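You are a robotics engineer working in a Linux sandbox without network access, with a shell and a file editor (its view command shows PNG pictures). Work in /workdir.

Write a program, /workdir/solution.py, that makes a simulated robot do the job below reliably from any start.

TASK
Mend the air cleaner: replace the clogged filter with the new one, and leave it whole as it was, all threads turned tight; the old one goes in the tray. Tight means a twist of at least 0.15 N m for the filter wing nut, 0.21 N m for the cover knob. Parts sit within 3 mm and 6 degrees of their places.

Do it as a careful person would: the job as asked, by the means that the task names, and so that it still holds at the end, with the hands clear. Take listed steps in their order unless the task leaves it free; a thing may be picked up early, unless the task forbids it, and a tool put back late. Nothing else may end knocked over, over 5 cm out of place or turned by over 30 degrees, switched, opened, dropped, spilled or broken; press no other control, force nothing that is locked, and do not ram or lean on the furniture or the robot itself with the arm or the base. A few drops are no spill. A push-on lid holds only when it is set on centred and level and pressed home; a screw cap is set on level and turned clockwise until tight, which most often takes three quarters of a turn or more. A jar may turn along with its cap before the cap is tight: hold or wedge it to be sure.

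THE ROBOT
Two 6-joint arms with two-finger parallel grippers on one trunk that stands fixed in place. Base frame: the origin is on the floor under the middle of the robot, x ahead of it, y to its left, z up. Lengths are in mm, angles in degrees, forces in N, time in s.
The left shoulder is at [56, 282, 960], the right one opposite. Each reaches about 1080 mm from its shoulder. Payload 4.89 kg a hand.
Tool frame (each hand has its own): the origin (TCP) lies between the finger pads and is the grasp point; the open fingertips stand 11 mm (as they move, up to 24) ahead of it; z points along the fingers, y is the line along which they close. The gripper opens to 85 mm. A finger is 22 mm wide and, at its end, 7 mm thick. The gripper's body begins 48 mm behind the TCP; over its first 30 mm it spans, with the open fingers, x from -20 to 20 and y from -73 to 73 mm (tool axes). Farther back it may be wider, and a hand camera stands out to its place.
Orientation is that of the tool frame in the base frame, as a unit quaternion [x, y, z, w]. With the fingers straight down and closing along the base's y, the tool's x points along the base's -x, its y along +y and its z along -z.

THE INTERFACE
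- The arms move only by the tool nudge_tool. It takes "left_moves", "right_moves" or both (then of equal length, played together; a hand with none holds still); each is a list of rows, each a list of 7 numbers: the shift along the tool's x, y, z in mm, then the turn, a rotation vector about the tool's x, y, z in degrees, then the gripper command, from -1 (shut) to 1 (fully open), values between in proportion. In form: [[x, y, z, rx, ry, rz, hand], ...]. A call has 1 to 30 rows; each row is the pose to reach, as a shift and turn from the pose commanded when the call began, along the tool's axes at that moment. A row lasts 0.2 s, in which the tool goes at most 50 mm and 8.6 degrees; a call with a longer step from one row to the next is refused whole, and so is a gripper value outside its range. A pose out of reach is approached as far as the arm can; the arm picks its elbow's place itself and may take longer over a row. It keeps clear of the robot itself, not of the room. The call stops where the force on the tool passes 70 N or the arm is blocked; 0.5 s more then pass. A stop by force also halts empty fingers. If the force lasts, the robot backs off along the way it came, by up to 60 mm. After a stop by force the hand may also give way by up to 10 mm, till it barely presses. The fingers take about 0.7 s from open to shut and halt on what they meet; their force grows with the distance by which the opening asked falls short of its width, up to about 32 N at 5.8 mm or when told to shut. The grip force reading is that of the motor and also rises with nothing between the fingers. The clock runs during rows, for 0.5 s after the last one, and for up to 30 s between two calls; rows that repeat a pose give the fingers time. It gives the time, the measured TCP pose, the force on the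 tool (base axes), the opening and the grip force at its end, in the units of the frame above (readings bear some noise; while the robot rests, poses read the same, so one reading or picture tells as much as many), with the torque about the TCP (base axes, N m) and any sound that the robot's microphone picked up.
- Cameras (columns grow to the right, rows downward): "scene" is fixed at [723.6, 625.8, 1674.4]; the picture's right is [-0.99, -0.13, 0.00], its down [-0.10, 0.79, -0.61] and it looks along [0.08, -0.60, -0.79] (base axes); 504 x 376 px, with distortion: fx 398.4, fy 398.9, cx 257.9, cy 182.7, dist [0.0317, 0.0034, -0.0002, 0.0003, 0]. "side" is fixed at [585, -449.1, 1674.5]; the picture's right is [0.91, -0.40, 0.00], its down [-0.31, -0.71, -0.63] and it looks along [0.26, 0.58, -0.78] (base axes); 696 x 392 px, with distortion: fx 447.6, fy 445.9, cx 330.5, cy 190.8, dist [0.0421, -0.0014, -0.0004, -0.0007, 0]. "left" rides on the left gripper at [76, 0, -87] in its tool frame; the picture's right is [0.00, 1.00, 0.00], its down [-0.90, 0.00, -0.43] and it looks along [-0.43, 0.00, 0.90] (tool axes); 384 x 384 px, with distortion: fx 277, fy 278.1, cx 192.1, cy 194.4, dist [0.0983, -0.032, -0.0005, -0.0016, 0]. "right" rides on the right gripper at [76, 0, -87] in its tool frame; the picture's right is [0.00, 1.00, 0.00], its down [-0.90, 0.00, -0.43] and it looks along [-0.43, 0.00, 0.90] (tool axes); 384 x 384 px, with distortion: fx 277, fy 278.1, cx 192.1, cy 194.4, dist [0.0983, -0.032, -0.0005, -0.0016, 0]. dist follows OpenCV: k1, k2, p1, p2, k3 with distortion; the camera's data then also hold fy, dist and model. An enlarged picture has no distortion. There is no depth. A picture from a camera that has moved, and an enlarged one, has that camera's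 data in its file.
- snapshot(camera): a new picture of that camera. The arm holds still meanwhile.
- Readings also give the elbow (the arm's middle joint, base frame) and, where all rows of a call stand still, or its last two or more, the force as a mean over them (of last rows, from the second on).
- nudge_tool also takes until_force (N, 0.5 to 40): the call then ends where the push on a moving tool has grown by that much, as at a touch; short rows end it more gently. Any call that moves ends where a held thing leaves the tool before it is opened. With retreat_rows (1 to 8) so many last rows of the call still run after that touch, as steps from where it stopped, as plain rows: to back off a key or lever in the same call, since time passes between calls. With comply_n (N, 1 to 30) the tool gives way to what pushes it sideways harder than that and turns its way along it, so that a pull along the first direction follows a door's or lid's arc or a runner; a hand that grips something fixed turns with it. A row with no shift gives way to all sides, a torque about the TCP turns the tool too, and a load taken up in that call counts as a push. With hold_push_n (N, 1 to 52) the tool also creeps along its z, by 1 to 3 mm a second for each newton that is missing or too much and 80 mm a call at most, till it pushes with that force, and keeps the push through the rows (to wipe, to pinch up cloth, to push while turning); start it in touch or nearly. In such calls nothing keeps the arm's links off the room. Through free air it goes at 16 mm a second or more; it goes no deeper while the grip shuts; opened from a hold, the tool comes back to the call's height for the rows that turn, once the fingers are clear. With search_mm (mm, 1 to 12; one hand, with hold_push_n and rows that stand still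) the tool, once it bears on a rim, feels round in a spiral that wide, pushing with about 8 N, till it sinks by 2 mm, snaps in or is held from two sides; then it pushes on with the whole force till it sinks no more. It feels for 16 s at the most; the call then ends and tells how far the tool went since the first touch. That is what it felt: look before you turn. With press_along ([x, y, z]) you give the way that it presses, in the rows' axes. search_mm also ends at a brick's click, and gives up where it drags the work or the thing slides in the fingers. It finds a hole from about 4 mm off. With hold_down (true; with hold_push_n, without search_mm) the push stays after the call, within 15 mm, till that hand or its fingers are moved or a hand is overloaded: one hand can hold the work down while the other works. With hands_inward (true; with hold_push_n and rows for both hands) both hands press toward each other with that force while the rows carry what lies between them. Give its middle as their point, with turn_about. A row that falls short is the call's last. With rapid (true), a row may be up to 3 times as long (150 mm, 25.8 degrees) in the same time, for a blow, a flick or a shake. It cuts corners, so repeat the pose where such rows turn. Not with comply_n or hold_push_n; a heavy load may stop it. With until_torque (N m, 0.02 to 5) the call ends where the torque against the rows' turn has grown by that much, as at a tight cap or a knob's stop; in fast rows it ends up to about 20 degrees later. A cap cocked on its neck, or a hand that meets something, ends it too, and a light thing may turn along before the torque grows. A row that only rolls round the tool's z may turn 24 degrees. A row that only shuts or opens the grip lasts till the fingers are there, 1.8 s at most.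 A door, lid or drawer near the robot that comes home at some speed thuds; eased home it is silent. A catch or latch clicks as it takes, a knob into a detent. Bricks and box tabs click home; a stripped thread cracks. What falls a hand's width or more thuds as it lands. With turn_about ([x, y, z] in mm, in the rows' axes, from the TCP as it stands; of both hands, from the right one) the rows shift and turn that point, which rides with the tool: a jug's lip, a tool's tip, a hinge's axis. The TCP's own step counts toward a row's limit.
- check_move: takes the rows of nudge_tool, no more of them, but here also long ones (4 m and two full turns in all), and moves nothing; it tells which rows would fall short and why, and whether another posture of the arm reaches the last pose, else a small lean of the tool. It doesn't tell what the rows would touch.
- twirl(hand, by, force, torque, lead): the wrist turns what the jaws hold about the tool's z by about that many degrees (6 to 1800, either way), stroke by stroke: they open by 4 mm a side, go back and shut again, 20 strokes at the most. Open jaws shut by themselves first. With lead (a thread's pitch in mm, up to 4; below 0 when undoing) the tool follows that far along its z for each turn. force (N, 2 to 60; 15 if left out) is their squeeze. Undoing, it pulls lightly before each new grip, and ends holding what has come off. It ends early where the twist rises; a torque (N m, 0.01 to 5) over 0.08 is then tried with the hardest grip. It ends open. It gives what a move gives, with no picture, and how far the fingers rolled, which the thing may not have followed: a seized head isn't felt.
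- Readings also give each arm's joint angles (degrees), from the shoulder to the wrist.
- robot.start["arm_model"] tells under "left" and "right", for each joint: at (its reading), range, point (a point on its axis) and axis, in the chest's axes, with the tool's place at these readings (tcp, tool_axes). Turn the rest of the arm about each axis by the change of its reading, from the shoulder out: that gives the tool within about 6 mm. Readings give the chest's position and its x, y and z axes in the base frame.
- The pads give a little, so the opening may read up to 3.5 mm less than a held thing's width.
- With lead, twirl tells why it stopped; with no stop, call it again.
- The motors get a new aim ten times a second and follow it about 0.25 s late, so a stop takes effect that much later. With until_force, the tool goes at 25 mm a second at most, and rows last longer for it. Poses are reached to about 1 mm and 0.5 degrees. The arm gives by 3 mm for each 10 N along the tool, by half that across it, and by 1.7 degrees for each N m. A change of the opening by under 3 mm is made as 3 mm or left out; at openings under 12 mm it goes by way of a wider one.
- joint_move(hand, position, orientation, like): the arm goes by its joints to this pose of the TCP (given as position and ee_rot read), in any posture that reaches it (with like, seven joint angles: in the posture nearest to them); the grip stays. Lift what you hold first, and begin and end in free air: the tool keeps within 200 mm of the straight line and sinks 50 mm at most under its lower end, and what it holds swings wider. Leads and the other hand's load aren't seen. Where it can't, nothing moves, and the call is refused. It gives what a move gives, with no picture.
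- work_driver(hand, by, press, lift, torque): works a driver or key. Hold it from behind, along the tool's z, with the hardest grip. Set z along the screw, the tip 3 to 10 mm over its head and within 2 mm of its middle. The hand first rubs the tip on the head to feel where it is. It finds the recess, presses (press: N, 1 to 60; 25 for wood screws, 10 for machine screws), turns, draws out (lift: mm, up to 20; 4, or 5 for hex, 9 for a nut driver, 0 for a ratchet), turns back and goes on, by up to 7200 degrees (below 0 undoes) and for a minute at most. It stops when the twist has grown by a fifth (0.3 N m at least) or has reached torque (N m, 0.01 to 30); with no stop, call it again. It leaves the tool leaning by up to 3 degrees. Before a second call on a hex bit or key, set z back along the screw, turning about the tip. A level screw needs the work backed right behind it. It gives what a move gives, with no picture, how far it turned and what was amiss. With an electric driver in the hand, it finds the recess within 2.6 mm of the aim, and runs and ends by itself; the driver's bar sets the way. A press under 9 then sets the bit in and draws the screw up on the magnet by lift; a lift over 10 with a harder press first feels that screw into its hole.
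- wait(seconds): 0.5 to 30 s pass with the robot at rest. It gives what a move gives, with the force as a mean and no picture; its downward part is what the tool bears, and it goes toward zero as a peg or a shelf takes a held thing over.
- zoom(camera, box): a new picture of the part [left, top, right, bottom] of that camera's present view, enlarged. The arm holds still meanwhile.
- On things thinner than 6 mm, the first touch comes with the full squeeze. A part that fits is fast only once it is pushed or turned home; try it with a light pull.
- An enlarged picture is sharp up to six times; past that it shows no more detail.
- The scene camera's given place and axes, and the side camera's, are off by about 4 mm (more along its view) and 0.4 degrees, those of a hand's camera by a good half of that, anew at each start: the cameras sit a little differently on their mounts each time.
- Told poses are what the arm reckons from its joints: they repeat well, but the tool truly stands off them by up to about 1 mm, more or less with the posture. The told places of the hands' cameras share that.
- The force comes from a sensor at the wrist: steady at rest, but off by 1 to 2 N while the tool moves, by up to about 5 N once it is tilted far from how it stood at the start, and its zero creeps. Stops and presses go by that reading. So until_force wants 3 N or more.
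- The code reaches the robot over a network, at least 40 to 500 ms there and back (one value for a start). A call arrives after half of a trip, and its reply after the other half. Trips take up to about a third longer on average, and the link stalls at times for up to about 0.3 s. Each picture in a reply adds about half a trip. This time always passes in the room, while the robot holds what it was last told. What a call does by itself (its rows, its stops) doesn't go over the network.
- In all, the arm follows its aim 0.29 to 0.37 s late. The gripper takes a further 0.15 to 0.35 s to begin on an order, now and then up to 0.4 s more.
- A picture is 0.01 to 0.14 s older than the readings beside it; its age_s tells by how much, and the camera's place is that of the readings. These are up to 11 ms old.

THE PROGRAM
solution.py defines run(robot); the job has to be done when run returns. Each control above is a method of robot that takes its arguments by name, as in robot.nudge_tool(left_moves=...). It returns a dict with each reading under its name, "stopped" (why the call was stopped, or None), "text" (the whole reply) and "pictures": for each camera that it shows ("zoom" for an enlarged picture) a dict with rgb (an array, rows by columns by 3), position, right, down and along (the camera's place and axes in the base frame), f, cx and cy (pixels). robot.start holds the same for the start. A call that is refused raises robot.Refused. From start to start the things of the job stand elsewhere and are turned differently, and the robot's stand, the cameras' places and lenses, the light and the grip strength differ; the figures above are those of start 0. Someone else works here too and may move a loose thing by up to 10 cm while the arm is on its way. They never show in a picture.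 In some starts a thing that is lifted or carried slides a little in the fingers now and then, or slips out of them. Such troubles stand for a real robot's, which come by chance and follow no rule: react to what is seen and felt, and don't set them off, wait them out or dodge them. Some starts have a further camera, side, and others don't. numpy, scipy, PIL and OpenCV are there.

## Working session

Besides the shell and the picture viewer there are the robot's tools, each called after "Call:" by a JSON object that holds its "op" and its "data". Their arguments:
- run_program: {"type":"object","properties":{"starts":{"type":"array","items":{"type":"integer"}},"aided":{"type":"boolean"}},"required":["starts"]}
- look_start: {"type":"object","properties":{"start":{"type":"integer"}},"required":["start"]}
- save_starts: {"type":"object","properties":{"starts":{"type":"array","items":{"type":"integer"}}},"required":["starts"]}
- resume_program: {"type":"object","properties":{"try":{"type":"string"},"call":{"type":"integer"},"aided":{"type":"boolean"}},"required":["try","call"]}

Start 0 reads:
time: 0.0
left_position: [489.1, 273.7, 1215.2]
left_ee_rot: [0.0, 1.0, 0.0, 0.0]
left_force: [0.0, 0.0, 0.0]
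left_moment: [0.0, 0.0, 0.0]
left_gripper_width: 85.2
left_grasp_force: 0.0
left_joint angles: [1.6, -7.0, 0.0, 85.9, 78.9, 90.0, 1.6]
left_elbow: [7.9, 413.9, 1381.8]
right_position: [532.8, -174.2, 1191.9]
right_ee_rot: [0.0, 1.0, 0.0, 0.0]
right_force: [0.0, 0.0, 0.0]
right_moment: [0.0, 0.0, 0.0]
right_gripper_width: 85.2
right_grasp_force: 0.1
right_joint angles: [12.9, 3.6, 0.0, 79.1, 82.7, 90.0, 12.9]
right_elbow: [85.1, -407.0, 1384.1]
chest position: [-0.1, 0.0, 960.1]
chest axes: [[1.0, -0.0004, 0.0], [0.0004, 1.0, 0.0], [0.0, 0.0, 1.0]]
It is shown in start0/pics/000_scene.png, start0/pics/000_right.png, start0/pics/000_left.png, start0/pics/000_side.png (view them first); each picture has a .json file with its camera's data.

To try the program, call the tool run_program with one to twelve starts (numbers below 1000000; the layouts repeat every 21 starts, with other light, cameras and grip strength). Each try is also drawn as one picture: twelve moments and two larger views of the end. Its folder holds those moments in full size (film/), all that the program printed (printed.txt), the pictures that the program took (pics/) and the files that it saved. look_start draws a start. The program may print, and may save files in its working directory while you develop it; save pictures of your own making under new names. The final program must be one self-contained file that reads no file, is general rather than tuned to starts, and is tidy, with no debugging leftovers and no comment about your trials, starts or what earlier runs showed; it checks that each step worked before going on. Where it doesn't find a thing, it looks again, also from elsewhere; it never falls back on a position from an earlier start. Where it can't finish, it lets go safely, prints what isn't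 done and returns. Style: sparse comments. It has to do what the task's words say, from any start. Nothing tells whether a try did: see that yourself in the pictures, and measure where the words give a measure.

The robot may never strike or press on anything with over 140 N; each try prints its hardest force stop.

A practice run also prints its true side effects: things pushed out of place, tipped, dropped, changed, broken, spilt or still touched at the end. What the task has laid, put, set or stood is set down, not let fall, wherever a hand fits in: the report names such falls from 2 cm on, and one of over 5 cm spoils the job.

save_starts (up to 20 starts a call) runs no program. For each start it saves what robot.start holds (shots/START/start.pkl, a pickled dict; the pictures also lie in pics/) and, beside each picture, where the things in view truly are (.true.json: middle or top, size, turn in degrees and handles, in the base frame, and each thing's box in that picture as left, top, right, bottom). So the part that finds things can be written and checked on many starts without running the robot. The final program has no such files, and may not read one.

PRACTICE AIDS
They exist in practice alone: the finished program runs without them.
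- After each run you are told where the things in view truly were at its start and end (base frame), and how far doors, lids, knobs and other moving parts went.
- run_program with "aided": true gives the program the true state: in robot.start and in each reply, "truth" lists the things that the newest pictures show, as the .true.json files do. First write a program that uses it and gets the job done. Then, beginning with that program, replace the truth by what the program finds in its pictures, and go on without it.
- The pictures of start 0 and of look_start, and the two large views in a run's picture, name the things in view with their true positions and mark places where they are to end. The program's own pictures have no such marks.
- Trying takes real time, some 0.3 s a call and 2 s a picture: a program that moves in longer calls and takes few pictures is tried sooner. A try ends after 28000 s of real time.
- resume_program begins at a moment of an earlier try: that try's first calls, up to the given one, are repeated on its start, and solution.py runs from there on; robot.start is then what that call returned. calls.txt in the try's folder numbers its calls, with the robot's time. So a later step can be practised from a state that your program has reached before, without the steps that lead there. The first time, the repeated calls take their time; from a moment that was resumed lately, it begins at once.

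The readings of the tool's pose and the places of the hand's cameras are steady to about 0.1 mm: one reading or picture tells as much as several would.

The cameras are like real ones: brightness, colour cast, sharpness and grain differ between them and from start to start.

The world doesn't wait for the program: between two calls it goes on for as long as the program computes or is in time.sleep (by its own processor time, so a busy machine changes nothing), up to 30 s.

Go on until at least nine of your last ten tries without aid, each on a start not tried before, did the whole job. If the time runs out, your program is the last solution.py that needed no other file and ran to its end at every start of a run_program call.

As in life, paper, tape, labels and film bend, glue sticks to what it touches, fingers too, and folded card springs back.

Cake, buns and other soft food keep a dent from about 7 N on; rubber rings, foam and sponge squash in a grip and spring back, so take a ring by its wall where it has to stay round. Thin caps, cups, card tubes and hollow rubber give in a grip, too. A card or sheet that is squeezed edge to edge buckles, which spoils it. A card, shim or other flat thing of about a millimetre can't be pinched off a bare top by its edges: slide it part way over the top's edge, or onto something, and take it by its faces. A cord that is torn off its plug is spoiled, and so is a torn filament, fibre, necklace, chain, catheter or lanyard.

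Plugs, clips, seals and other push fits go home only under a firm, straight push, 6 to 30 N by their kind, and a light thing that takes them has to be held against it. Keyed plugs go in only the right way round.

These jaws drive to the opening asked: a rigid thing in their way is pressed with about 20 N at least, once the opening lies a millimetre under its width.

```bash
cd /workdir && ls -laR . | head -50 && cat start0/pics/*.json | head -150; nproc; free -g; python3 -V; pip list 2>/dev/null
```

```text
.:
total 16
drwxr-xr-x  4 agent agent 4096 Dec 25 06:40 .
drwxr-xr-x 22 root  root  4096 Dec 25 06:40 ..
drwxr-xr-x  2 agent agent 4096 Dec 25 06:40 pics
drwxr-xr-x  3 agent agent 4096 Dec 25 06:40 start0

./pics:
total 8
drwxr-xr-x 2 agent agent 4096 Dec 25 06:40 .
drwxr-xr-x 4 agent agent 4096 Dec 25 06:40 ..

./start0:
total 12
drwxr-xr-x 3 agent agent 4096 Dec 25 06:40 .
drwxr-xr-x 4 agent agent 4096 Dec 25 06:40 ..
drwxr-xr-x 2 agent agent 4096 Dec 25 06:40 pics

./start0/pics:
total 1172
drwxr-xr-x 2 agent agent   4096 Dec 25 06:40 .
drwxr-xr-x 3 agent agent   4096 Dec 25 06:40 ..
-rw-r--r-- 1 agent agent    272 Jan  1  1970 000_left.json
-rw-r--r-- 1 agent agent 197684 Jan  1  1970 000_left.png
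-rw-r--r-- 1 agent agent    274 Jan  1  1970 000_right.json
-rw-r--r-- 1 agent agent 228226 Jan  1  1970 000_right.png
-rw-r--r-- 1 agent agent    275 Jan  1  1970 000_scene.json
-rw-r--r-- 1 agent agent 292746 Jan  1  1970 000_scene.png
-rw-r--r-- 1 agent agent    276 Jan  1  1970 000_side.json
-rw-r--r-- 1 agent agent 450033 Jan  1  1970 000_side.png
{"position": [412.6, 273.1, 1302.3], "right": [0.0024, 1.0, 0.0014], "down": [0.9033, -0.0028, 0.4292], "along": [0.4292, 0.0002, -0.9033], "f": 277.0, "cx": 192.1, "cy": 194.4, "fy": 278.1, "dist": [0.0983, -0.032, -0.0005, -0.0016, 0], "model": "radial", "age_s": 0.049}{"position": [457.5, -173.5, 1278.6], "right": [0.0029, 1.0, 0.0013], "down": [0.9031, -0.0032, 0.4296], "along": [0.4296, -0.0001, -0.9031], "f": 277.0, "cx": 192.1, "cy": 194.4, "fy": 278.1, "dist": [0.0983, -0.032, -0.0005, -0.0016, 0], "model": "radial", "age_s": 0.035}{"position": [723.6, 625.8, 1674.4], "right": [-0.9914, -0.1306, 0.0], "down": [-0.1037, 0.7873, -0.6078], "along": [0.0794, -0.6026, -0.7941], "f": 398.4, "cx": 257.9, "cy": 182.7, "fy": 398.9, "dist": [0.0317, 0.0034, -0.0002, 0.0003, 0], "model": "radial", "age_s": 0.032}{"position": [585.0, -449.1, 1674.5], "right": [0.9146, -0.4044, 0.0], "down": [-0.3137, -0.7095, -0.631], "along": [0.2552, 0.5771, -0.7758], "f": 447.6, "cx": 330.5, "cy": 190.8, "fy": 445.9, "dist": [0.0421, -0.0014, -0.0004, -0.0007, 0], "model": "radial", "age_s": 0.047}2
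               total        used        free      shared  buff/cache   available
Mem:               3           0           3           0           0           3
Swap:              0           0           0
Python 3.13.15
```

View /workdir/start0/pics/000_scene.png

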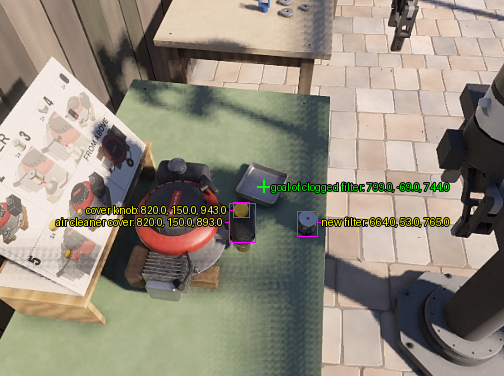

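View /workdir/start0/pics/000_right.png

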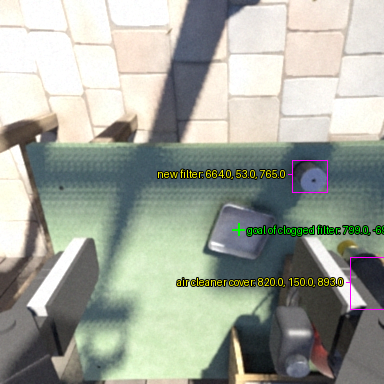

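View /workdir/start0/pics/000_left.png

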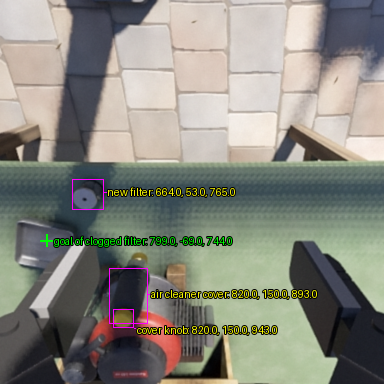

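View /workdir/start0/pics/000_side.png

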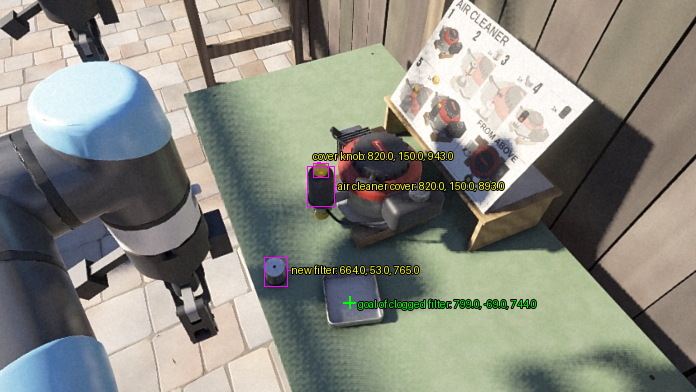

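Call:
{"op": "save_starts", "data": {"starts": [0,1,2,3,4,5,6,7,8,9,10,11,12,13,14,15,16,17,18,19]}}

```text
shots/0: start.pkl, pics/000_scene.true.json, pics/000_right.true.json, pics/000_left.true.json, pics/000_side.true.json
shots/1: start.pkl, pics/000_scene.true.json, pics/000_right.true.json, pics/000_left.true.json, pics/000_side.true.json
shots/2: start.pkl, pics/000_scene.true.json, pics/000_right.true.json, pics/000_left.true.json, pics/000_side.true.json
shots/3: start.pkl, pics/000_scene.true.json, pics/000_right.true.json, pics/000_left.true.json, pics/000_side.true.json
shots/4: start.pkl, pics/000_scene.true.json, pics/000_right.true.json, pics/000_left.true.json, pics/000_side.true.json
shots/5: start.pkl, pics/000_scene.true.json, pics/000_right.true.json, pics/000_left.true.json, pics/000_side.true.json
shots/6: start.pkl, pics/000_scene.true.json, pics/000_right.true.json, pics/000_left.true.json, pics/000_side.true.json
shots/7: start.pkl, pics/000_scene.true.json, pics/000_right.true.json, pics/000_left.true.json, pics/000_side.true.json
shots/8: start.pkl, pics/000_scene.true.json, pics/000_right.true.json, pics/000_left.true.json, pics/000_side.true.json
shots/9: start.pkl, pics/000_scene.true.json, pics/000_right.true.json, pics/000_left.true.json, pics/000_side.true.json
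shots/10: start.pkl, pics/000_scene.true.json, pics/000_right.true.json, pics/000_left.true.json, pics/000_side.true.json
shots/11: start.pkl, pics/000_scene.true.json, pics/000_right.true.json, pics/000_left.true.json, pics/000_side.true.json
shots/12: start.pkl, pics/000_scene.true.json, pics/000_right.true.json, pics/000_left.true.json, pics/000_side.true.json
shots/13: start.pkl, pics/000_scene.true.json, pics/000_right.true.json, pics/000_left.true.json, pics/000_side.true.json
shots/14: start.pkl, pics/000_scene.true.json, pics/000_right.true.json, pics/000_left.true.json, pics/000_side.true.json
shots/15: start.pkl, pics/000_scene.true.json, pics/000_right.true.json, pics/000_left.true.json, pics/000_side.true.json
shots/16: start.pkl, pics/000_scene.true.json, pics/000_right.true.json, pics/000_left.true.json, pics/000_side.true.json
shots/17: start.pkl, pics/000_scene.true.json, pics/000_right.true.json, pics/000_left.true.json, pics/000_side.true.json
shots/18: start.pkl, pics/000_scene.true.json, pics/000_right.true.json, pics/000_left.true.json, pics/000_side.true.json
shots/19: start.pkl, pics/000_scene.true.json, pics/000_right.true.json, pics/000_left.true.json, pics/000_side.true.json
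```

```bash
cd /workdir && ls shots shots/0 shots/0/* pics | head -80; cat shots/0/pics/*scene.true.json; python3 -c "
import numpy, scipy, cv2, PIL
print(numpy.__version__, scipy.__version__, cv2.__version__, PIL.__version__)
"; python3 -c "import matplotlib; print(matplotlib.__version__)"; python3 -c "import torch"; python3 -c "import sklearn"; which gcc g++
```

```text
shots/0/start.pkl

pics:

shots:
0
1
10
11
12
13
14
15
16
17
18
19
2
3
4
5
6
7
8
9

shots/0:
pics
start.pkl

shots/0/pics:
000_left.json
000_left.png
000_left.true.json
000_right.json
000_right.png
000_right.true.json
000_scene.json
000_scene.png
000_scene.true.json
000_side.json
000_side.png
000_side.true.json
{"time_s": 0.0, "things": [{"name": "new filter", "centre": [664.0, 53.0, 765.0], "size": [48.0, 48.0, 50.0], "yaw": -56.0, "tilt": 0, "foot_top_z": [740.0, 790.0], "box": [297, 211, 317, 236]}, {"name": "air cleaner cover", "centre": [820.0, 150.0, 893.0], "size": [58.0, 58.0, 82.0], "yaw": -90.0, "tilt": 0, "foot_top_z": [852.0, 934.0], "box": [229, 203, 255, 242]}, {"name": "cover knob", "centre": [820.0, 150.0, 943.0], "size": [32.0, 32.0, 18.0], "yaw": -90.0, "tilt": 0, "foot_top_z": [934.0, 952.0], "box": [233, 202, 249, 217]}, {"name": "scrap pan", "top": [799.0, -69.0, 744.0], "size": [114.0, 114.0], "yaw": 74.0}]}2.3.5 1.16.1 4.12.0 12.3.0Traceback (most recent call last):
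  File "<string>", line 1, in <module>
    import matplotlib; print(matplotlib.__version__)
    ^^^^^^^^^^^^^^^^^
ModuleNotFoundError: No module named 'matplotlib'
Traceback (most recent call last):
  File "<string>", line 1, in <module>
    import torch
ModuleNotFoundError: No module named 'torch'
Traceback (most recent call last):
  File "<string>", line 1, in <module>
    import sklearn
ModuleNotFoundError: No module named 'sklearn'
which: no gcc in (/usr/local/sbin:/usr/local/bin:/usr/sbin:/usr/bin:/sbin:/bin)
which: no g++ in (/usr/local/sbin:/usr/local/bin:/usr/sbin:/usr/bin:/sbin:/bin)
```

Call:
{"op": "save_starts", "data": {"starts": [20,21,22,23,24,25,26,27,28,29,30,31,32,33,34,35,36,37,38,39]}}

```text
shots/20: start.pkl, pics/000_scene.true.json, pics/000_right.true.json, pics/000_left.true.json, pics/000_side.true.json
shots/21: start.pkl, pics/000_scene.true.json, pics/000_right.true.json, pics/000_left.true.json, pics/000_side.true.json
shots/22: start.pkl, pics/000_scene.true.json, pics/000_right.true.json, pics/000_left.true.json, pics/000_side.true.json
shots/23: start.pkl, pics/000_scene.true.json, pics/000_right.true.json, pics/000_left.true.json, pics/000_side.true.json
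shots/24: start.pkl, pics/000_scene.true.json, pics/000_right.true.json, pics/000_left.true.json, pics/000_side.true.json
shots/25: start.pkl, pics/000_scene.true.json, pics/000_right.true.json, pics/000_left.true.json, pics/000_side.true.json
shots/26: start.pkl, pics/000_scene.true.json, pics/000_right.true.json, pics/000_left.true.json, pics/000_side.true.json
shots/27: start.pkl, pics/000_scene.true.json, pics/000_right.true.json, pics/000_left.true.json, pics/000_side.true.json
shots/28: start.pkl, pics/000_scene.true.json, pics/000_right.true.json, pics/000_left.true.json, pics/000_side.true.json
shots/29: start.pkl, pics/000_scene.true.json, pics/000_right.true.json, pics/000_left.true.json, pics/000_side.true.json
shots/30: start.pkl, pics/000_scene.true.json, pics/000_right.true.json, pics/000_left.true.json, pics/000_side.true.json
shots/31: start.pkl, pics/000_scene.true.json, pics/000_right.true.json, pics/000_left.true.json, pics/000_side.true.json
shots/32: start.pkl, pics/000_scene.true.json, pics/000_right.true.json, pics/000_left.true.json, pics/000_side.true.json
shots/33: start.pkl, pics/000_scene.true.json, pics/000_right.true.json, pics/000_left.true.json, pics/000_side.true.json
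shots/34: start.pkl, pics/000_scene.true.json, pics/000_right.true.json, pics/000_left.true.json, pics/000_side.true.json
shots/35: start.pkl, pics/000_scene.true.json, pics/000_right.true.json, pics/000_left.true.json, pics/000_side.true.json
shots/36: start.pkl, pics/000_scene.true.json, pics/000_right.true.json, pics/000_left.true.json, pics/000_side.true.json
shots/37: start.pkl, pics/000_scene.true.json, pics/000_right.true.json, pics/000_left.true.json, pics/000_side.true.json
shots/38: start.pkl, pics/000_scene.true.json, pics/000_right.true.json, pics/000_left.true.json, pics/000_side.true.json
shots/39: start.pkl, pics/000_scene.true.json, pics/000_right.true.json, pics/000_left.true.json, pics/000_side.true.json
```

```bash
cd /workdir && cat > /tmp/a.py <<'E'
import json,pickle,glob,numpy as np
d=pickle.load(open('shots/0/start.pkl','rb'))
for k,v in d.items():
    if k=='pictures':
        for c,p in v.items(): print(c,{a:(b.shape if hasattr(b,'shape') and a=='rgb' else b) for a,b in p.items()})
    else: print(k,repr(v)[:3000])
for s in range(40):
    T={}
    for f in glob.glob(f'shots/{s}/pics/*.true.json'):
        for t in json.load(open(f))['things']: T[t['name']]=t
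    try:d=pickle.load(open(f'shots/{s}/start.pkl','rb'))
    except: continue
    print(s,list(d['pictures']),d['left_position'],d['right_position'],d['chest position'] if 'chest position' in d else '')
    for n,t in T.items(): print('    ',n,t.get('centre',t.get('top')),t['size'],t['yaw'])
E
python3 /tmp/a.py
```

```text
stopped None
text 'time: 0.0\nleft_position: [489.1, 273.7, 1215.2]\nleft_ee_rot: [0.0, 1.0, 0.0, 0.0]\nleft_force: [0.0, 0.0, 0.0]\nleft_moment: [0.0, 0.0, 0.0]\nleft_gripper_width: 85.2\nleft_grasp_force: 0.0\nleft_joint angles: [1.6, -7.0, 0.0, 85.9, 78.9, 90.0, 1.6]\nleft_elbow: [7.9, 413.9, 1381.8]\nright_position: [532.8, -174.2, 1191.9]\nright_ee_rot: [0.0, 1.0, 0.0, 0.0]\nright_force: [0.0, 0.0, 0.0]\nright_moment: [0.0, 0.0, 0.0]\nright_gripper_width: 85.2\nright_grasp_force: 0.1\nright_joint angles: [12.9, 3.6, 0.0, 79.1, 82.7, 90.0, 12.9]\nright_elbow: [85.1, -407.0, 1384.1]\nchest position: [-0.1, 0.0, 960.1]\nchest axes: [[1.0, -0.0004, 0.0], [0.0004, 1.0, 0.0], [0.0, 0.0, 1.0]]'
time 0.0
left_position [489.1, 273.7, 1215.2]
left_ee_rot [0.0, 1.0, 0.0, 0.0]
left_force [0.0, 0.0, 0.0]
left_moment [0.0, 0.0, 0.0]
left_gripper_width 85.2
left_grasp_force 0.0
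left_joint angles [1.6, -7.0, 0.0, 85.9, 78.9, 90.0, 1.6]
left_elbow [7.9, 413.9, 1381.8]
right_position [532.8, -174.2, 1191.9]
right_ee_rot [0.0, 1.0, 0.0, 0.0]
right_force [0.0, 0.0, 0.0]
right_moment [0.0, 0.0, 0.0]
right_gripper_width 85.2
right_grasp_force 0.1
right_joint angles [12.9, 3.6, 0.0, 79.1, 82.7, 90.0, 12.9]
right_elbow [85.1, -407.0, 1384.1]
chest position [-0.1, 0.0, 960.1]
chest axes [[1.0, -0.0004, 0.0], [0.0004, 1.0, 0.0], [0.0, 0.0, 1.0]]
scene {'position': array([ 723.6,  625.8, 1674.4]), 'right': array([-0.9914, -0.1306,  0.    ]), 'down': array([-0.1037,  0.7873, -0.6078]), 'along': array([ 0.0794, -0.6026, -0.7941]), 'f': 398.4, 'cx': 257.9, 'cy': 182.7, 'fy': 398.9, 'dist': array([ 0.0317,  0.0034, -0.0002,  0.0003,  0.    ]), 'model': 'radial', 'age_s': 0.032, 'rgb': (376, 504, 3)}
right {'position': array([ 457.5, -173.5, 1278.6]), 'right': array([0.0029, 1.    , 0.0013]), 'down': array([ 0.9031, -0.0032,  0.4296]), 'along': array([ 4.296e-01, -1.000e-04, -9.031e-01]), 'f': 277.0, 'cx': 192.1, 'cy': 194.4, 'fy': 278.1, 'dist': array([ 0.0983, -0.032 , -0.0005, -0.0016,  0.    ]), 'model': 'radial', 'age_s': 0.035, 'rgb': (384, 384, 3)}
left {'position': array([ 412.6,  273.1, 1302.3]), 'right': array([0.0024, 1.    , 0.0014]), 'down': array([ 0.9033, -0.0028,  0.4292]), 'along': array([ 4.292e-01,  2.000e-04, -9.033e-01]), 'f': 277.0, 'cx': 192.1, 'cy': 194.4, 'fy': 278.1, 'dist': array([ 0.0983, -0.032 , -0.0005, -0.0016,  0.    ]), 'model': 'radial', 'age_s': 0.049, 'rgb': (384, 384, 3)}
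side {'position': array([ 585. , -449.1, 1674.5]), 'right': array([ 0.9146, -0.4044,  0.    ]), 'down': array([-0.3137, -0.7095, -0.631 ]), 'along': array([ 0.2552,  0.5771, -0.7758]), 'f': 447.6, 'cx': 330.5, 'cy': 190.8, 'fy': 445.9, 'dist': array([ 0.0421, -0.0014, -0.0004, -0.0007,  0.    ]), 'model': 'radial', 'age_s': 0.047, 'rgb': (392, 696, 3)}
arm_model {'left': {'at': [1.61, -7.0, 0.0, 85.93, 78.92, 90.01, 1.63], 'range': [[-170.0, 170.0], [-95.0, 112.0], [0.0, 0.0], [2.0, 164.0], [-66.0, 273.0], [-170.0, 170.0], [-175.0, 175.0]], 'point': [[60.0, 420.0, 0.0], [56.1, 282.1, 0.0], [56.1, 282.1, 0.0], [8.0, 414.5, 421.8], [392.6, 403.6, 497.1], [389.0, 276.7, 497.1], [489.0, 273.9, 397.1]], 'axis': [[0.0, 0.0, -1.0], [0.0281, 0.9996, 0.0], [0.0, 0.0, 0.0], [0.0281, 0.9996, 0.0], [-0.0281, -0.9996, 0.0], [0.9996, -0.0281, -0.0002], [0.0001, -0.0001, 1.0]], 'slides': [False, False, False, False, False, False, False], 'tcp': [488.9, 273.9, 255.0], 'tool_axes': [[-1.0, -0.0004, 0.0001], [-0.0004, 1.0, 0.0001], [-0.0001, 0.0001, -1.0]]}, 'right': {'at': [12.93, 3.65, 0.0, 79.07, 82.73, 90.0, 12.95], 'range': [[-170.0, 170.0], [-95.0, 112.0], [0.0, 0.0], [2.0, 164.0], [-66.0, 273.0], [-170.0, 170.0], [-175.0, 175.0]], 'point': [[60.0, -420.0, 0.0], [29.1, -285.5, 0.0], [29.1, -285.5, 0.0], [84.8, -407.1, 424.1], [463.8, -320.1, 473.8], [435.3, -196.4, 473.8], [532.8, -174.0, 373.9]], 'axis': [[0.0, 0.0, 1.0], [-0.2237, 0.9746, 0.0], [0.0, 0.0, 0.0], [-0.2237, 0.9746, 0.0], [0.2237, -0.9746, 0.0], [-0.9746, -0.2237, -0.0003], [0.0003, 0.0001, -1.0]], 'slides': [False, False, False, False, False, False, False], 'tcp': [532.9, -174.0, 231.8], 'tool_axes': [[-1.0, 0.0003, -0.0003], [0.0003, 1.0, 0.0001], [0.0003, 0.0001, -1.0]]}}
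0 ['scene', 'right', 'left', 'side'] [489.1, 273.7, 1215.2] [532.8, -174.2, 1191.9] [-0.1, 0.0, 960.1]
     new filter [664.0, 53.0, 765.0] [48.0, 48.0, 50.0] -56.0
     air cleaner cover [820.0, 150.0, 893.0] [58.0, 58.0, 82.0] -90.0
     cover knob [820.0, 150.0, 943.0] [32.0, 32.0, 18.0] -90.0
     scrap pan [799.0, -69.0, 744.0] [114.0, 114.0] 74.0
1 ['scene', 'right', 'left', 'side'] [612.9, 286.5, 1145.1] [459.7, -116.2, 1188.9] [-0.1, -0.1, 959.9]
     new filter [818.0, 73.0, 765.0] [48.0, 48.0, 50.0] 129.0
     air cleaner cover [820.0, 150.0, 893.0] [58.0, 58.0, 82.0] -90.0
     cover knob [820.0, 150.0, 943.0] [32.0, 32.0, 18.0] -90.0
     scrap pan [860.0, -160.0, 744.0] [114.0, 114.0] -90.0
2 ['scene', 'right', 'left', 'side'] [466.6, 85.8, 1159.6] [518.2, -355.0, 1138.6] [0.2, -0.0, 959.9]
     new filter [847.0, -95.0, 765.0] [48.0, 48.0, 50.0] 7.0
     air cleaner cover [820.0, -150.0, 893.0] [58.0, 58.0, 82.0] -90.0
     cover knob [820.0, -150.0, 943.0] [32.0, 32.0, 18.0] -90.0
     scrap pan [802.0, -274.0, 744.0] [114.0, 114.0] 116.0
3 ['scene', 'right', 'left', 'side'] [449.8, 334.3, 1232.9] [384.4, -51.6, 1236.0] [0.1, -0.2, 959.9]
     new filter [764.0, 85.0, 765.0] [48.0, 48.0, 50.0] -9.0
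     air cleaner cover [820.0, 250.0, 893.0] [58.0, 58.0, 82.0] -90.0
     cover knob [820.0, 250.0, 943.0] [32.0, 32.0, 18.0] -90.0
     scrap pan [860.0, -60.0, 744.0] [114.0, 114.0] -90.0
4 ['scene', 'right', 'left', 'side'] [436.7, 351.4, 1180.8] [463.7, -98.9, 1209.1] [0.0, -0.0, 960.1]
     new filter [759.0, 114.0, 765.0] [48.0, 48.0, 50.0] 168.0
     air cleaner cover [820.0, 250.0, 893.0] [58.0, 58.0, 82.0] -90.0
     cover knob [820.0, 250.0, 943.0] [32.0, 32.0, 18.0] -90.0
     scrap pan [822.0, -27.0, 744.0] [114.0, 114.0] 41.0
5 ['scene', 'right', 'left', 'side'] [490.8, 271.2, 1205.7] [463.4, -100.6, 1208.6] [0.1, 0.1, 960.0]
     new filter [800.0, 95.0, 765.0] [48.0, 48.0, 50.0] 165.0
     air cleaner cover [820.0, 200.0, 893.0] [58.0, 58.0, 82.0] -90.0
     cover knob [820.0, 200.0, 943.0] [32.0, 32.0, 18.0] -90.0
     scrap pan [860.0, -110.0, 744.0] [114.0, 114.0] -90.0
6 ['scene', 'right', 'left', 'side'] [507.8, 237.9, 1207.7] [500.6, -252.8, 1235.5] [0.1, 0.2, 960.0]
     new filter [753.0, -22.0, 765.0] [48.0, 48.0, 50.0] -36.0
     air cleaner cover [820.0, 100.0, 893.0] [58.0, 58.0, 82.0] -90.0
     cover knob [820.0, 100.0, 943.0] [32.0, 32.0, 18.0] -90.0
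     scrap pan [860.0, -210.0, 744.0] [114.0, 114.0] -90.0
7 ['scene', 'right', 'left', 'side'] [497.3, 258.0, 1171.1] [459.0, -116.4, 1220.6] [0.0, 0.0, 960.1]
     new filter [838.0, -19.0, 765.0] [48.0, 48.0, 50.0] 30.0
     air cleaner cover [820.0, 150.0, 893.0] [58.0, 58.0, 82.0] -90.0
     cover knob [820.0, 150.0, 943.0] [32.0, 32.0, 18.0] -90.0
     scrap pan [860.0, -160.0, 744.0] [114.0, 114.0] -90.0
8 ['scene', 'right', 'left', 'side'] [496.0, 260.9, 1160.2] [455.7, -131.1, 1212.7] [0.1, 0.1, 960.0]
     new filter [737.0, 94.0, 765.0] [48.0, 48.0, 50.0] -59.0
     air cleaner cover [820.0, 200.0, 893.0] [58.0, 58.0, 82.0] -90.0
     cover knob [820.0, 200.0, 943.0] [32.0, 32.0, 18.0] -90.0
     scrap pan [788.0, -35.0, 744.0] [114.0, 114.0] 161.0
9 ['scene', 'right', 'left', 'side'] [552.1, 244.5, 1140.3] [523.6, -200.4, 1160.9] [0.1, 0.2, 960.0]
     new filter [790.0, 21.0, 765.0] [48.0, 48.0, 50.0] 167.0
     air cleaner cover [820.0, 100.0, 893.0] [58.0, 58.0, 82.0] -90.0
     cover knob [820.0, 100.0, 943.0] [32.0, 32.0, 18.0] -90.0
     scrap pan [860.0, -210.0, 744.0] [114.0, 114.0] -90.0
10 ['scene', 'right', 'left', 'side'] [545.7, 292.3, 1211.4] [446.0, -161.7, 1206.8] [-0.1, 0.0, 960.1]
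     new filter [667.0, -76.0, 765.0] [48.0, 48.0, 50.0] -50.0
     air cleaner cover [820.0, 150.0, 893.0] [58.0, 58.0, 82.0] -90.0
     cover knob [820.0, 150.0, 943.0] [32.0, 32.0, 18.0] -90.0
     scrap pan [864.0, -64.0, 744.0] [114.0, 114.0] 1.0
11 ['scene', 'right', 'left', 'side'] [504.8, 245.4, 1157.4] [500.7, -251.9, 1203.6] [-0.1, -0.1, 959.9]
     new filter [802.0, 2.0, 765.0] [48.0, 48.0, 50.0] 4.0
     air cleaner cover [820.0, 50.0, 893.0] [58.0, 58.0, 82.0] -90.0
     cover knob [820.0, 50.0, 943.0] [32.0, 32.0, 18.0] -90.0
     scrap pan [676.0, -172.0, 744.0] [114.0, 114.0] -176.0
12 ['scene', 'right', 'left', 'side'] [630.4, 362.3, 1127.7] [467.8, -77.8, 1194.5] [-0.0, 0.1, 960.0]
     new filter [750.0, 206.0, 765.0] [48.0, 48.0, 50.0] 71.0
     air cleaner cover [820.0, 200.0, 893.0] [58.0, 58.0, 82.0] -90.0
     cover knob [820.0, 200.0, 943.0] [32.0, 32.0, 18.0] -90.0
     scrap pan [744.0, -37.0, 744.0] [114.0, 114.0] -112.0
13 ['scene', 'right', 'left', 'side'] [557.9, 263.1, 1175.4] [514.5, -222.6, 1163.3] [0.0, -0.0, 959.8]
     new filter [743.0, 32.0, 765.0] [48.0, 48.0, 50.0] 56.0
     air cleaner cover [820.0, 150.0, 893.0] [58.0, 58.0, 82.0] -90.0
     cover knob [820.0, 150.0, 943.0] [32.0, 32.0, 18.0] -90.0
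     scrap pan [766.0, -136.0, 744.0] [114.0, 114.0] -110.0
14 ['scene', 'right', 'left', 'side'] [565.6, 305.3, 1166.5] [529.1, -187.0, 1163.7] [-0.1, 0.1, 960.0]
     new filter [751.0, 36.0, 765.0] [48.0, 48.0, 50.0] -178.0
     air cleaner cover [820.0, 150.0, 893.0] [58.0, 58.0, 82.0] -90.0
     cover knob [820.0, 150.0, 943.0] [32.0, 32.0, 18.0] -90.0
     scrap pan [825.0, -94.0, 744.0] [114.0, 114.0] -13.0
15 ['scene', 'right', 'left', 'side'] [619.7, 266.0, 1127.2] [538.1, -157.1, 1150.3] [-0.1, -0.0, 960.0]
     new filter [727.0, 99.0, 765.0] [48.0, 48.0, 50.0] 163.0
     air cleaner cover [820.0, 150.0, 893.0] [58.0, 58.0, 82.0] -90.0
     cover knob [820.0, 150.0, 943.0] [32.0, 32.0, 18.0] -90.0
     scrap pan [860.0, -160.0, 744.0] [114.0, 114.0] -90.0
16 ['scene', 'right', 'left', 'side'] [490.4, 270.8, 1161.1] [541.4, -142.8, 1126.8] [-0.0, 0.2, 959.8]
     new filter [792.0, -49.0, 765.0] [48.0, 48.0, 50.0] 176.0
     air cleaner cover [820.0, 150.0, 893.0] [58.0, 58.0, 82.0] -90.0
     cover knob [820.0, 150.0, 943.0] [32.0, 32.0, 18.0] -90.0
     scrap pan [860.0, -160.0, 744.0] [114.0, 114.0] -90.0
17 ['scene', 'right', 'left', 'side'] [488.5, 275.4, 1171.3] [443.6, -168.7, 1226.8] [-0.2, 0.1, 960.0]
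     new filter [784.0, -10.0, 765.0] [48.0, 48.0, 50.0] -85.0
     air cleaner cover [820.0, 150.0, 893.0] [58.0, 58.0, 82.0] -90.0
     cover knob [820.0, 150.0, 943.0] [32.0, 32.0, 18.0] -90.0
     scrap pan [860.0, -160.0, 744.0] [114.0, 114.0] -90.0
18 ['scene', 'right', 'left', 'side'] [493.9, 265.0, 1218.3] [470.9, -56.7, 1130.1] [0.0, 0.1, 960.0]
     new filter [815.0, 87.0, 765.0] [48.0, 48.0, 50.0] -32.0
     air cleaner cover [820.0, 250.0, 893.0] [58.0, 58.0, 82.0] -90.0
     cover knob [820.0, 250.0, 943.0] [32.0, 32.0, 18.0] -90.0
     scrap pan [860.0, -60.0, 744.0] [114.0, 114.0] -90.0
19 ['scene', 'right', 'left', 'side'] [482.4, 285.3, 1190.1] [383.2, -61.9, 1212.8] [-0.1, 0.1, 960.0]
     new filter [783.0, 154.0, 765.0] [48.0, 48.0, 50.0] -103.0
     air cleaner cover [820.0, 200.0, 893.0] [58.0, 58.0, 82.0] -90.0
     cover knob [820.0, 200.0, 943.0] [32.0, 32.0, 18.0] -90.0
     scrap pan [865.0, 3.0, 744.0] [114.0, 114.0] -4.0
20 ['scene', 'right', 'left', 'side'] [435.9, 186.8, 1229.8] [531.3, -178.7, 1179.8] [0.0, -0.0, 959.9]
     new filter [821.0, -50.0, 765.0] [48.0, 48.0, 50.0] -82.0
     air cleaner cover [820.0, 100.0, 893.0] [58.0, 58.0, 82.0] -90.0
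     cover knob [820.0, 100.0, 943.0] [32.0, 32.0, 18.0] -90.0
     scrap pan [860.0, -210.0, 744.0] [114.0, 114.0] -90.0
21 ['scene', 'right', 'left', 'side'] [509.6, 233.3, 1142.6] [535.6, -166.8, 1171.3] [0.1, 0.1, 959.8]
     new filter [664.0, 53.0, 765.0] [48.0, 48.0, 50.0] -56.0
     air cleaner cover [820.0, 150.0, 893.0] [58.0, 58.0, 82.0] -90.0
     cover knob [820.0, 150.0, 943.0] [32.0, 32.0, 18.0] -90.0
     scrap pan [799.0, -69.0, 744.0] [114.0, 114.0] 74.0
22 ['scene', 'right', 'left', 'side'] [506.3, 240.0, 1137.4] [513.9, -224.8, 1223.9] [-0.1, -0.1, 960.0]
     new filter [818.0, 72.0, 765.0] [48.0, 48.0, 50.0] 129.0
     air cleaner cover [820.0, 150.0, 893.0] [58.0, 58.0, 82.0] -90.0
     cover knob [820.0, 150.0, 943.0] [32.0, 32.0, 18.0] -90.0
     scrap pan [860.0, -160.0, 744.0] [114.0, 114.0] -90.0
23 ['scene', 'right', 'left', 'side'] [384.0, 53.4, 1203.5] [554.6, -299.7, 1171.8] [0.1, -0.1, 960.0]
     new filter [847.0, -96.0, 765.0] [48.0, 48.0, 50.0] 7.0
     air cleaner cover [820.0, -150.0, 893.0] [58.0, 58.0, 82.0] -90.0
     cover knob [820.0, -150.0, 943.0] [32.0, 32.0, 18.0] -90.0
     scrap pan [802.0, -274.0, 744.0] [114.0, 114.0] 116.0
24 ['scene', 'right', 'left', 'side'] [600.5, 337.9, 1169.1] [536.7, -162.5, 1157.7] [-0.2, 0.0, 959.9]
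     new filter [765.0, 85.0, 765.0] [48.0, 48.0, 50.0] -9.0
     air cleaner cover [820.0, 250.0, 893.0] [58.0, 58.0, 82.0] -90.0
     cover knob [820.0, 250.0, 943.0] [32.0, 32.0, 18.0] -90.0
     scrap pan [860.0, -60.0, 744.0] [114.0, 114.0] -90.0
25 ['scene', 'right', 'left', 'side'] [437.3, 350.5, 1237.1] [377.9, -88.0, 1233.2] [-0.0, -0.1, 960.0]
     new filter [759.0, 115.0, 765.0] [48.0, 48.0, 50.0] 168.0
     air cleaner cover [820.0, 250.0, 893.0] [58.0, 58.0, 82.0] -90.0
     cover knob [820.0, 250.0, 943.0] [32.0, 32.0, 18.0] -90.0
     scrap pan [822.0, -27.0, 744.0] [114.0, 114.0] 41.0
26 ['scene', 'right', 'left', 'side'] [559.0, 300.4, 1142.4] [462.0, -108.4, 1209.5] [0.1, 0.0, 960.0]
     new filter [800.0, 95.0, 765.0] [48.0, 48.0, 50.0] 165.0
     air cleaner cover [820.0, 200.0, 893.0] [58.0, 58.0, 82.0] -90.0
     cover knob [820.0, 200.0, 943.0] [32.0, 32.0, 18.0] -90.0
     scrap pan [860.0, -110.0, 744.0] [114.0, 114.0] -90.0
27 ['scene', 'right', 'left', 'side'] [447.7, 157.6, 1214.0] [531.5, -178.7, 1181.9] [0.1, -0.2, 960.1]
     new filter [753.0, -22.0, 765.0] [48.0, 48.0, 50.0] -36.0
     air cleaner cover [820.0, 100.0, 893.0] [58.0, 58.0, 82.0] -90.0
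     cover knob [820.0, 100.0, 943.0] [32.0, 32.0, 18.0] -90.0
     scrap pan [860.0, -210.0, 744.0] [114.0, 114.0] -90.0
28 ['scene', 'right', 'left', 'side'] [573.8, 307.1, 1155.8] [523.0, -202.7, 1175.4] [0.1, 0.1, 960.0]
     new filter [838.0, -19.0, 765.0] [48.0, 48.0, 50.0] 30.0
     air cleaner cover [820.0, 150.0, 893.0] [58.0, 58.0, 82.0] -90.0
     cover knob [820.0, 150.0, 943.0] [32.0, 32.0, 18.0] -90.0
     scrap pan [860.0, -160.0, 744.0] [114.0, 114.0] -90.0
29 ['scene', 'right', 'left', 'side'] [557.6, 282.3, 1159.0] [539.8, -148.9, 1132.7] [-0.1, 0.2, 960.0]
     new filter [737.0, 94.0, 765.0] [48.0, 48.0, 50.0] -59.0
     air cleaner cover [820.0, 200.0, 893.0] [58.0, 58.0, 82.0] -90.0
     cover knob [820.0, 200.0, 943.0] [32.0, 32.0, 18.0] -90.0
     scrap pan [788.0, -35.0, 744.0] [114.0, 114.0] 162.0
30 ['scene', 'right', 'left', 'side'] [511.7, 228.5, 1186.1] [505.6, -241.5, 1234.4] [-0.0, 0.1, 959.9]
     new filter [790.0, 21.0, 765.0] [48.0, 48.0, 50.0] 167.0
     air cleaner cover [820.0, 100.0, 893.0] [58.0, 58.0, 82.0] -90.0
     cover knob [820.0, 100.0, 943.0] [32.0, 32.0, 18.0] -90.0
     scrap pan [860.0, -210.0, 744.0] [114.0, 114.0] -90.0
31 ['scene', 'right', 'left', 'side'] [506.0, 241.3, 1226.1] [518.4, -213.5, 1178.0] [-0.1, -0.0, 960.0]
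     new filter [667.0, -77.0, 765.0] [48.0, 48.0, 50.0] -50.0
     air cleaner cover [820.0, 150.0, 893.0] [58.0, 58.0, 82.0] -90.0
     cover knob [820.0, 150.0, 943.0] [32.0, 32.0, 18.0] -90.0
     scrap pan [864.0, -64.0, 744.0] [114.0, 114.0] 1.0
32 ['scene', 'right', 'left', 'side'] [596.8, 294.6, 1133.1] [533.8, -170.4, 1159.3] [0.0, 0.1, 959.8]
     new filter [802.0, 2.0, 765.0] [48.0, 48.0, 50.0] 4.0
     air cleaner cover [820.0, 50.0, 893.0] [58.0, 58.0, 82.0] -90.0
     cover knob [820.0, 50.0, 943.0] [32.0, 32.0, 18.0] -90.0
     scrap pan [676.0, -172.0, 744.0] [114.0, 114.0] -176.0
     tray [676.0, -172.0, 752.0] [120.0, 120.0, 25.0] -176.0
33 ['scene', 'right', 'left', 'side'] [494.1, 265.1, 1211.3] [466.3, -86.8, 1170.1] [0.0, 0.0, 959.9]
     new filter [750.0, 206.0, 765.0] [48.0, 48.0, 50.0] 71.0
     air cleaner cover [820.0, 200.0, 893.0] [58.0, 58.0, 82.0] -90.0
     cover knob [820.0, 200.0, 943.0] [32.0, 32.0, 18.0] -90.0
     scrap pan [744.0, -37.0, 744.0] [114.0, 114.0] -112.0
34 ['scene', 'right', 'left', 'side'] [586.3, 388.5, 1129.2] [437.6, -183.6, 1232.1] [0.1, 0.0, 959.9]
     new filter [743.0, 33.0, 765.0] [48.0, 48.0, 50.0] 56.0
     air cleaner cover [820.0, 150.0, 893.0] [58.0, 58.0, 82.0] -90.0
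     cover knob [820.0, 150.0, 943.0] [32.0, 32.0, 18.0] -90.0
     scrap pan [766.0, -136.0, 744.0] [114.0, 114.0] -110.0
35 ['scene', 'right', 'left', 'side'] [506.5, 239.9, 1221.9] [463.0, -105.2, 1167.4] [-0.1, 0.0, 959.9]
     new filter [751.0, 36.0, 765.0] [48.0, 48.0, 50.0] -178.0
     air cleaner cover [820.0, 150.0, 893.0] [58.0, 58.0, 82.0] -90.0
     cover knob [820.0, 150.0, 943.0] [32.0, 32.0, 18.0] -90.0
     scrap pan [825.0, -94.0, 744.0] [114.0, 114.0] -13.0
36 ['scene', 'right', 'left', 'side'] [511.2, 229.2, 1166.9] [540.7, -149.5, 1160.6] [-0.1, -0.0, 960.1]
     new filter [727.0, 99.0, 765.0] [48.0, 48.0, 50.0] 163.0
     air cleaner cover [820.0, 150.0, 893.0] [58.0, 58.0, 82.0] -90.0
     cover knob [820.0, 150.0, 943.0] [32.0, 32.0, 18.0] -90.0
     scrap pan [860.0, -160.0, 744.0] [114.0, 114.0] -90.0
37 ['scene', 'right', 'left', 'side'] [578.8, 241.8, 1127.4] [459.0, -120.1, 1191.0] [-0.0, 0.1, 959.8]
     new filter [792.0, -49.0, 765.0] [48.0, 48.0, 50.0] 176.0
     air cleaner cover [820.0, 150.0, 893.0] [58.0, 58.0, 82.0] -90.0
     cover knob [820.0, 150.0, 943.0] [32.0, 32.0, 18.0] -90.0
     scrap pan [860.0, -160.0, 744.0] [114.0, 114.0] -90.0
38 ['scene', 'right', 'left', 'side'] [508.4, 235.3, 1134.2] [456.9, -128.2, 1215.6] [0.1, -0.0, 960.2]
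     new filter [784.0, -10.0, 765.0] [48.0, 48.0, 50.0] -85.0
     air cleaner cover [820.0, 150.0, 893.0] [58.0, 58.0, 82.0] -90.0
     cover knob [820.0, 150.0, 943.0] [32.0, 32.0, 18.0] -90.0
     scrap pan [860.0, -160.0, 744.0] [114.0, 114.0] -90.0
39 ['scene', 'right', 'left', 'side'] [454.8, 328.4, 1221.4] [543.0, -139.6, 1154.1] [0.1, -0.1, 959.9]
     new filter [815.0, 87.0, 765.0] [48.0, 48.0, 50.0] -32.0
     air cleaner cover [820.0, 250.0, 893.0] [58.0, 58.0, 82.0] -90.0
     cover knob [820.0, 250.0, 943.0] [32.0, 32.0, 18.0] -90.0
     scrap pan [860.0, -60.0, 744.0] [114.0, 114.0] -90.0
```

```bash
cd /workdir && mkdir -p v && cat > mont.py <<'E'
import sys,cv2,numpy as np
def mont(files,out,cols,size=None,label=True):
    ims=[cv2.imread(f) if isinstance(f,str) else f for f in files]
    if size is None: size=(ims[0].shape[1],ims[0].shape[0])
    r=[]
    for f,i in zip(files,ims):
        s=min(size[0]/i.shape[1],size[1]/i.shape[0])
        i=cv2.resize(i,(int(i.shape[1]*s),int(i.shape[0]*s)),interpolation=cv2.INTER_AREA if s<1 else cv2.INTER_CUBIC)
        c=np.zeros((size[1],size[0],3),np.uint8); c[:i.shape[0],:i.shape[1]]=i
        if label and isinstance(f,str): cv2.putText(c,f[-28:].replace('pics/',''),(2,12),0,0.4,(0,255,255),1)
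        r.append(c)
    while len(r)%cols: r.append(np.zeros_like(r[0]))
    cv2.imwrite(out,np.vstack([np.hstack(r[i:i+cols]) for i in range(0,len(r),cols)]))
if __name__=='__main__':
    out=sys.argv[1];cols=int(sys.argv[2]);w=int(sys.argv[3]);h=int(sys.argv[4])
    mont(sys.argv[5:],out,cols,(w,h))
E
python3 mont.py v/a.png 4 504 376 $(for i in 1 2 3 4 5 6 7 8 9 10 11 12; do echo shots/$i/pics/000_scene.png; done)
python3 mont.py v/b.png 4 384 384 $(for i in 1 2 3 4 5 6 7 8 9 10 11 12; do echo shots/$i/pics/000_left.png; done)
```

```text
(no output)
```

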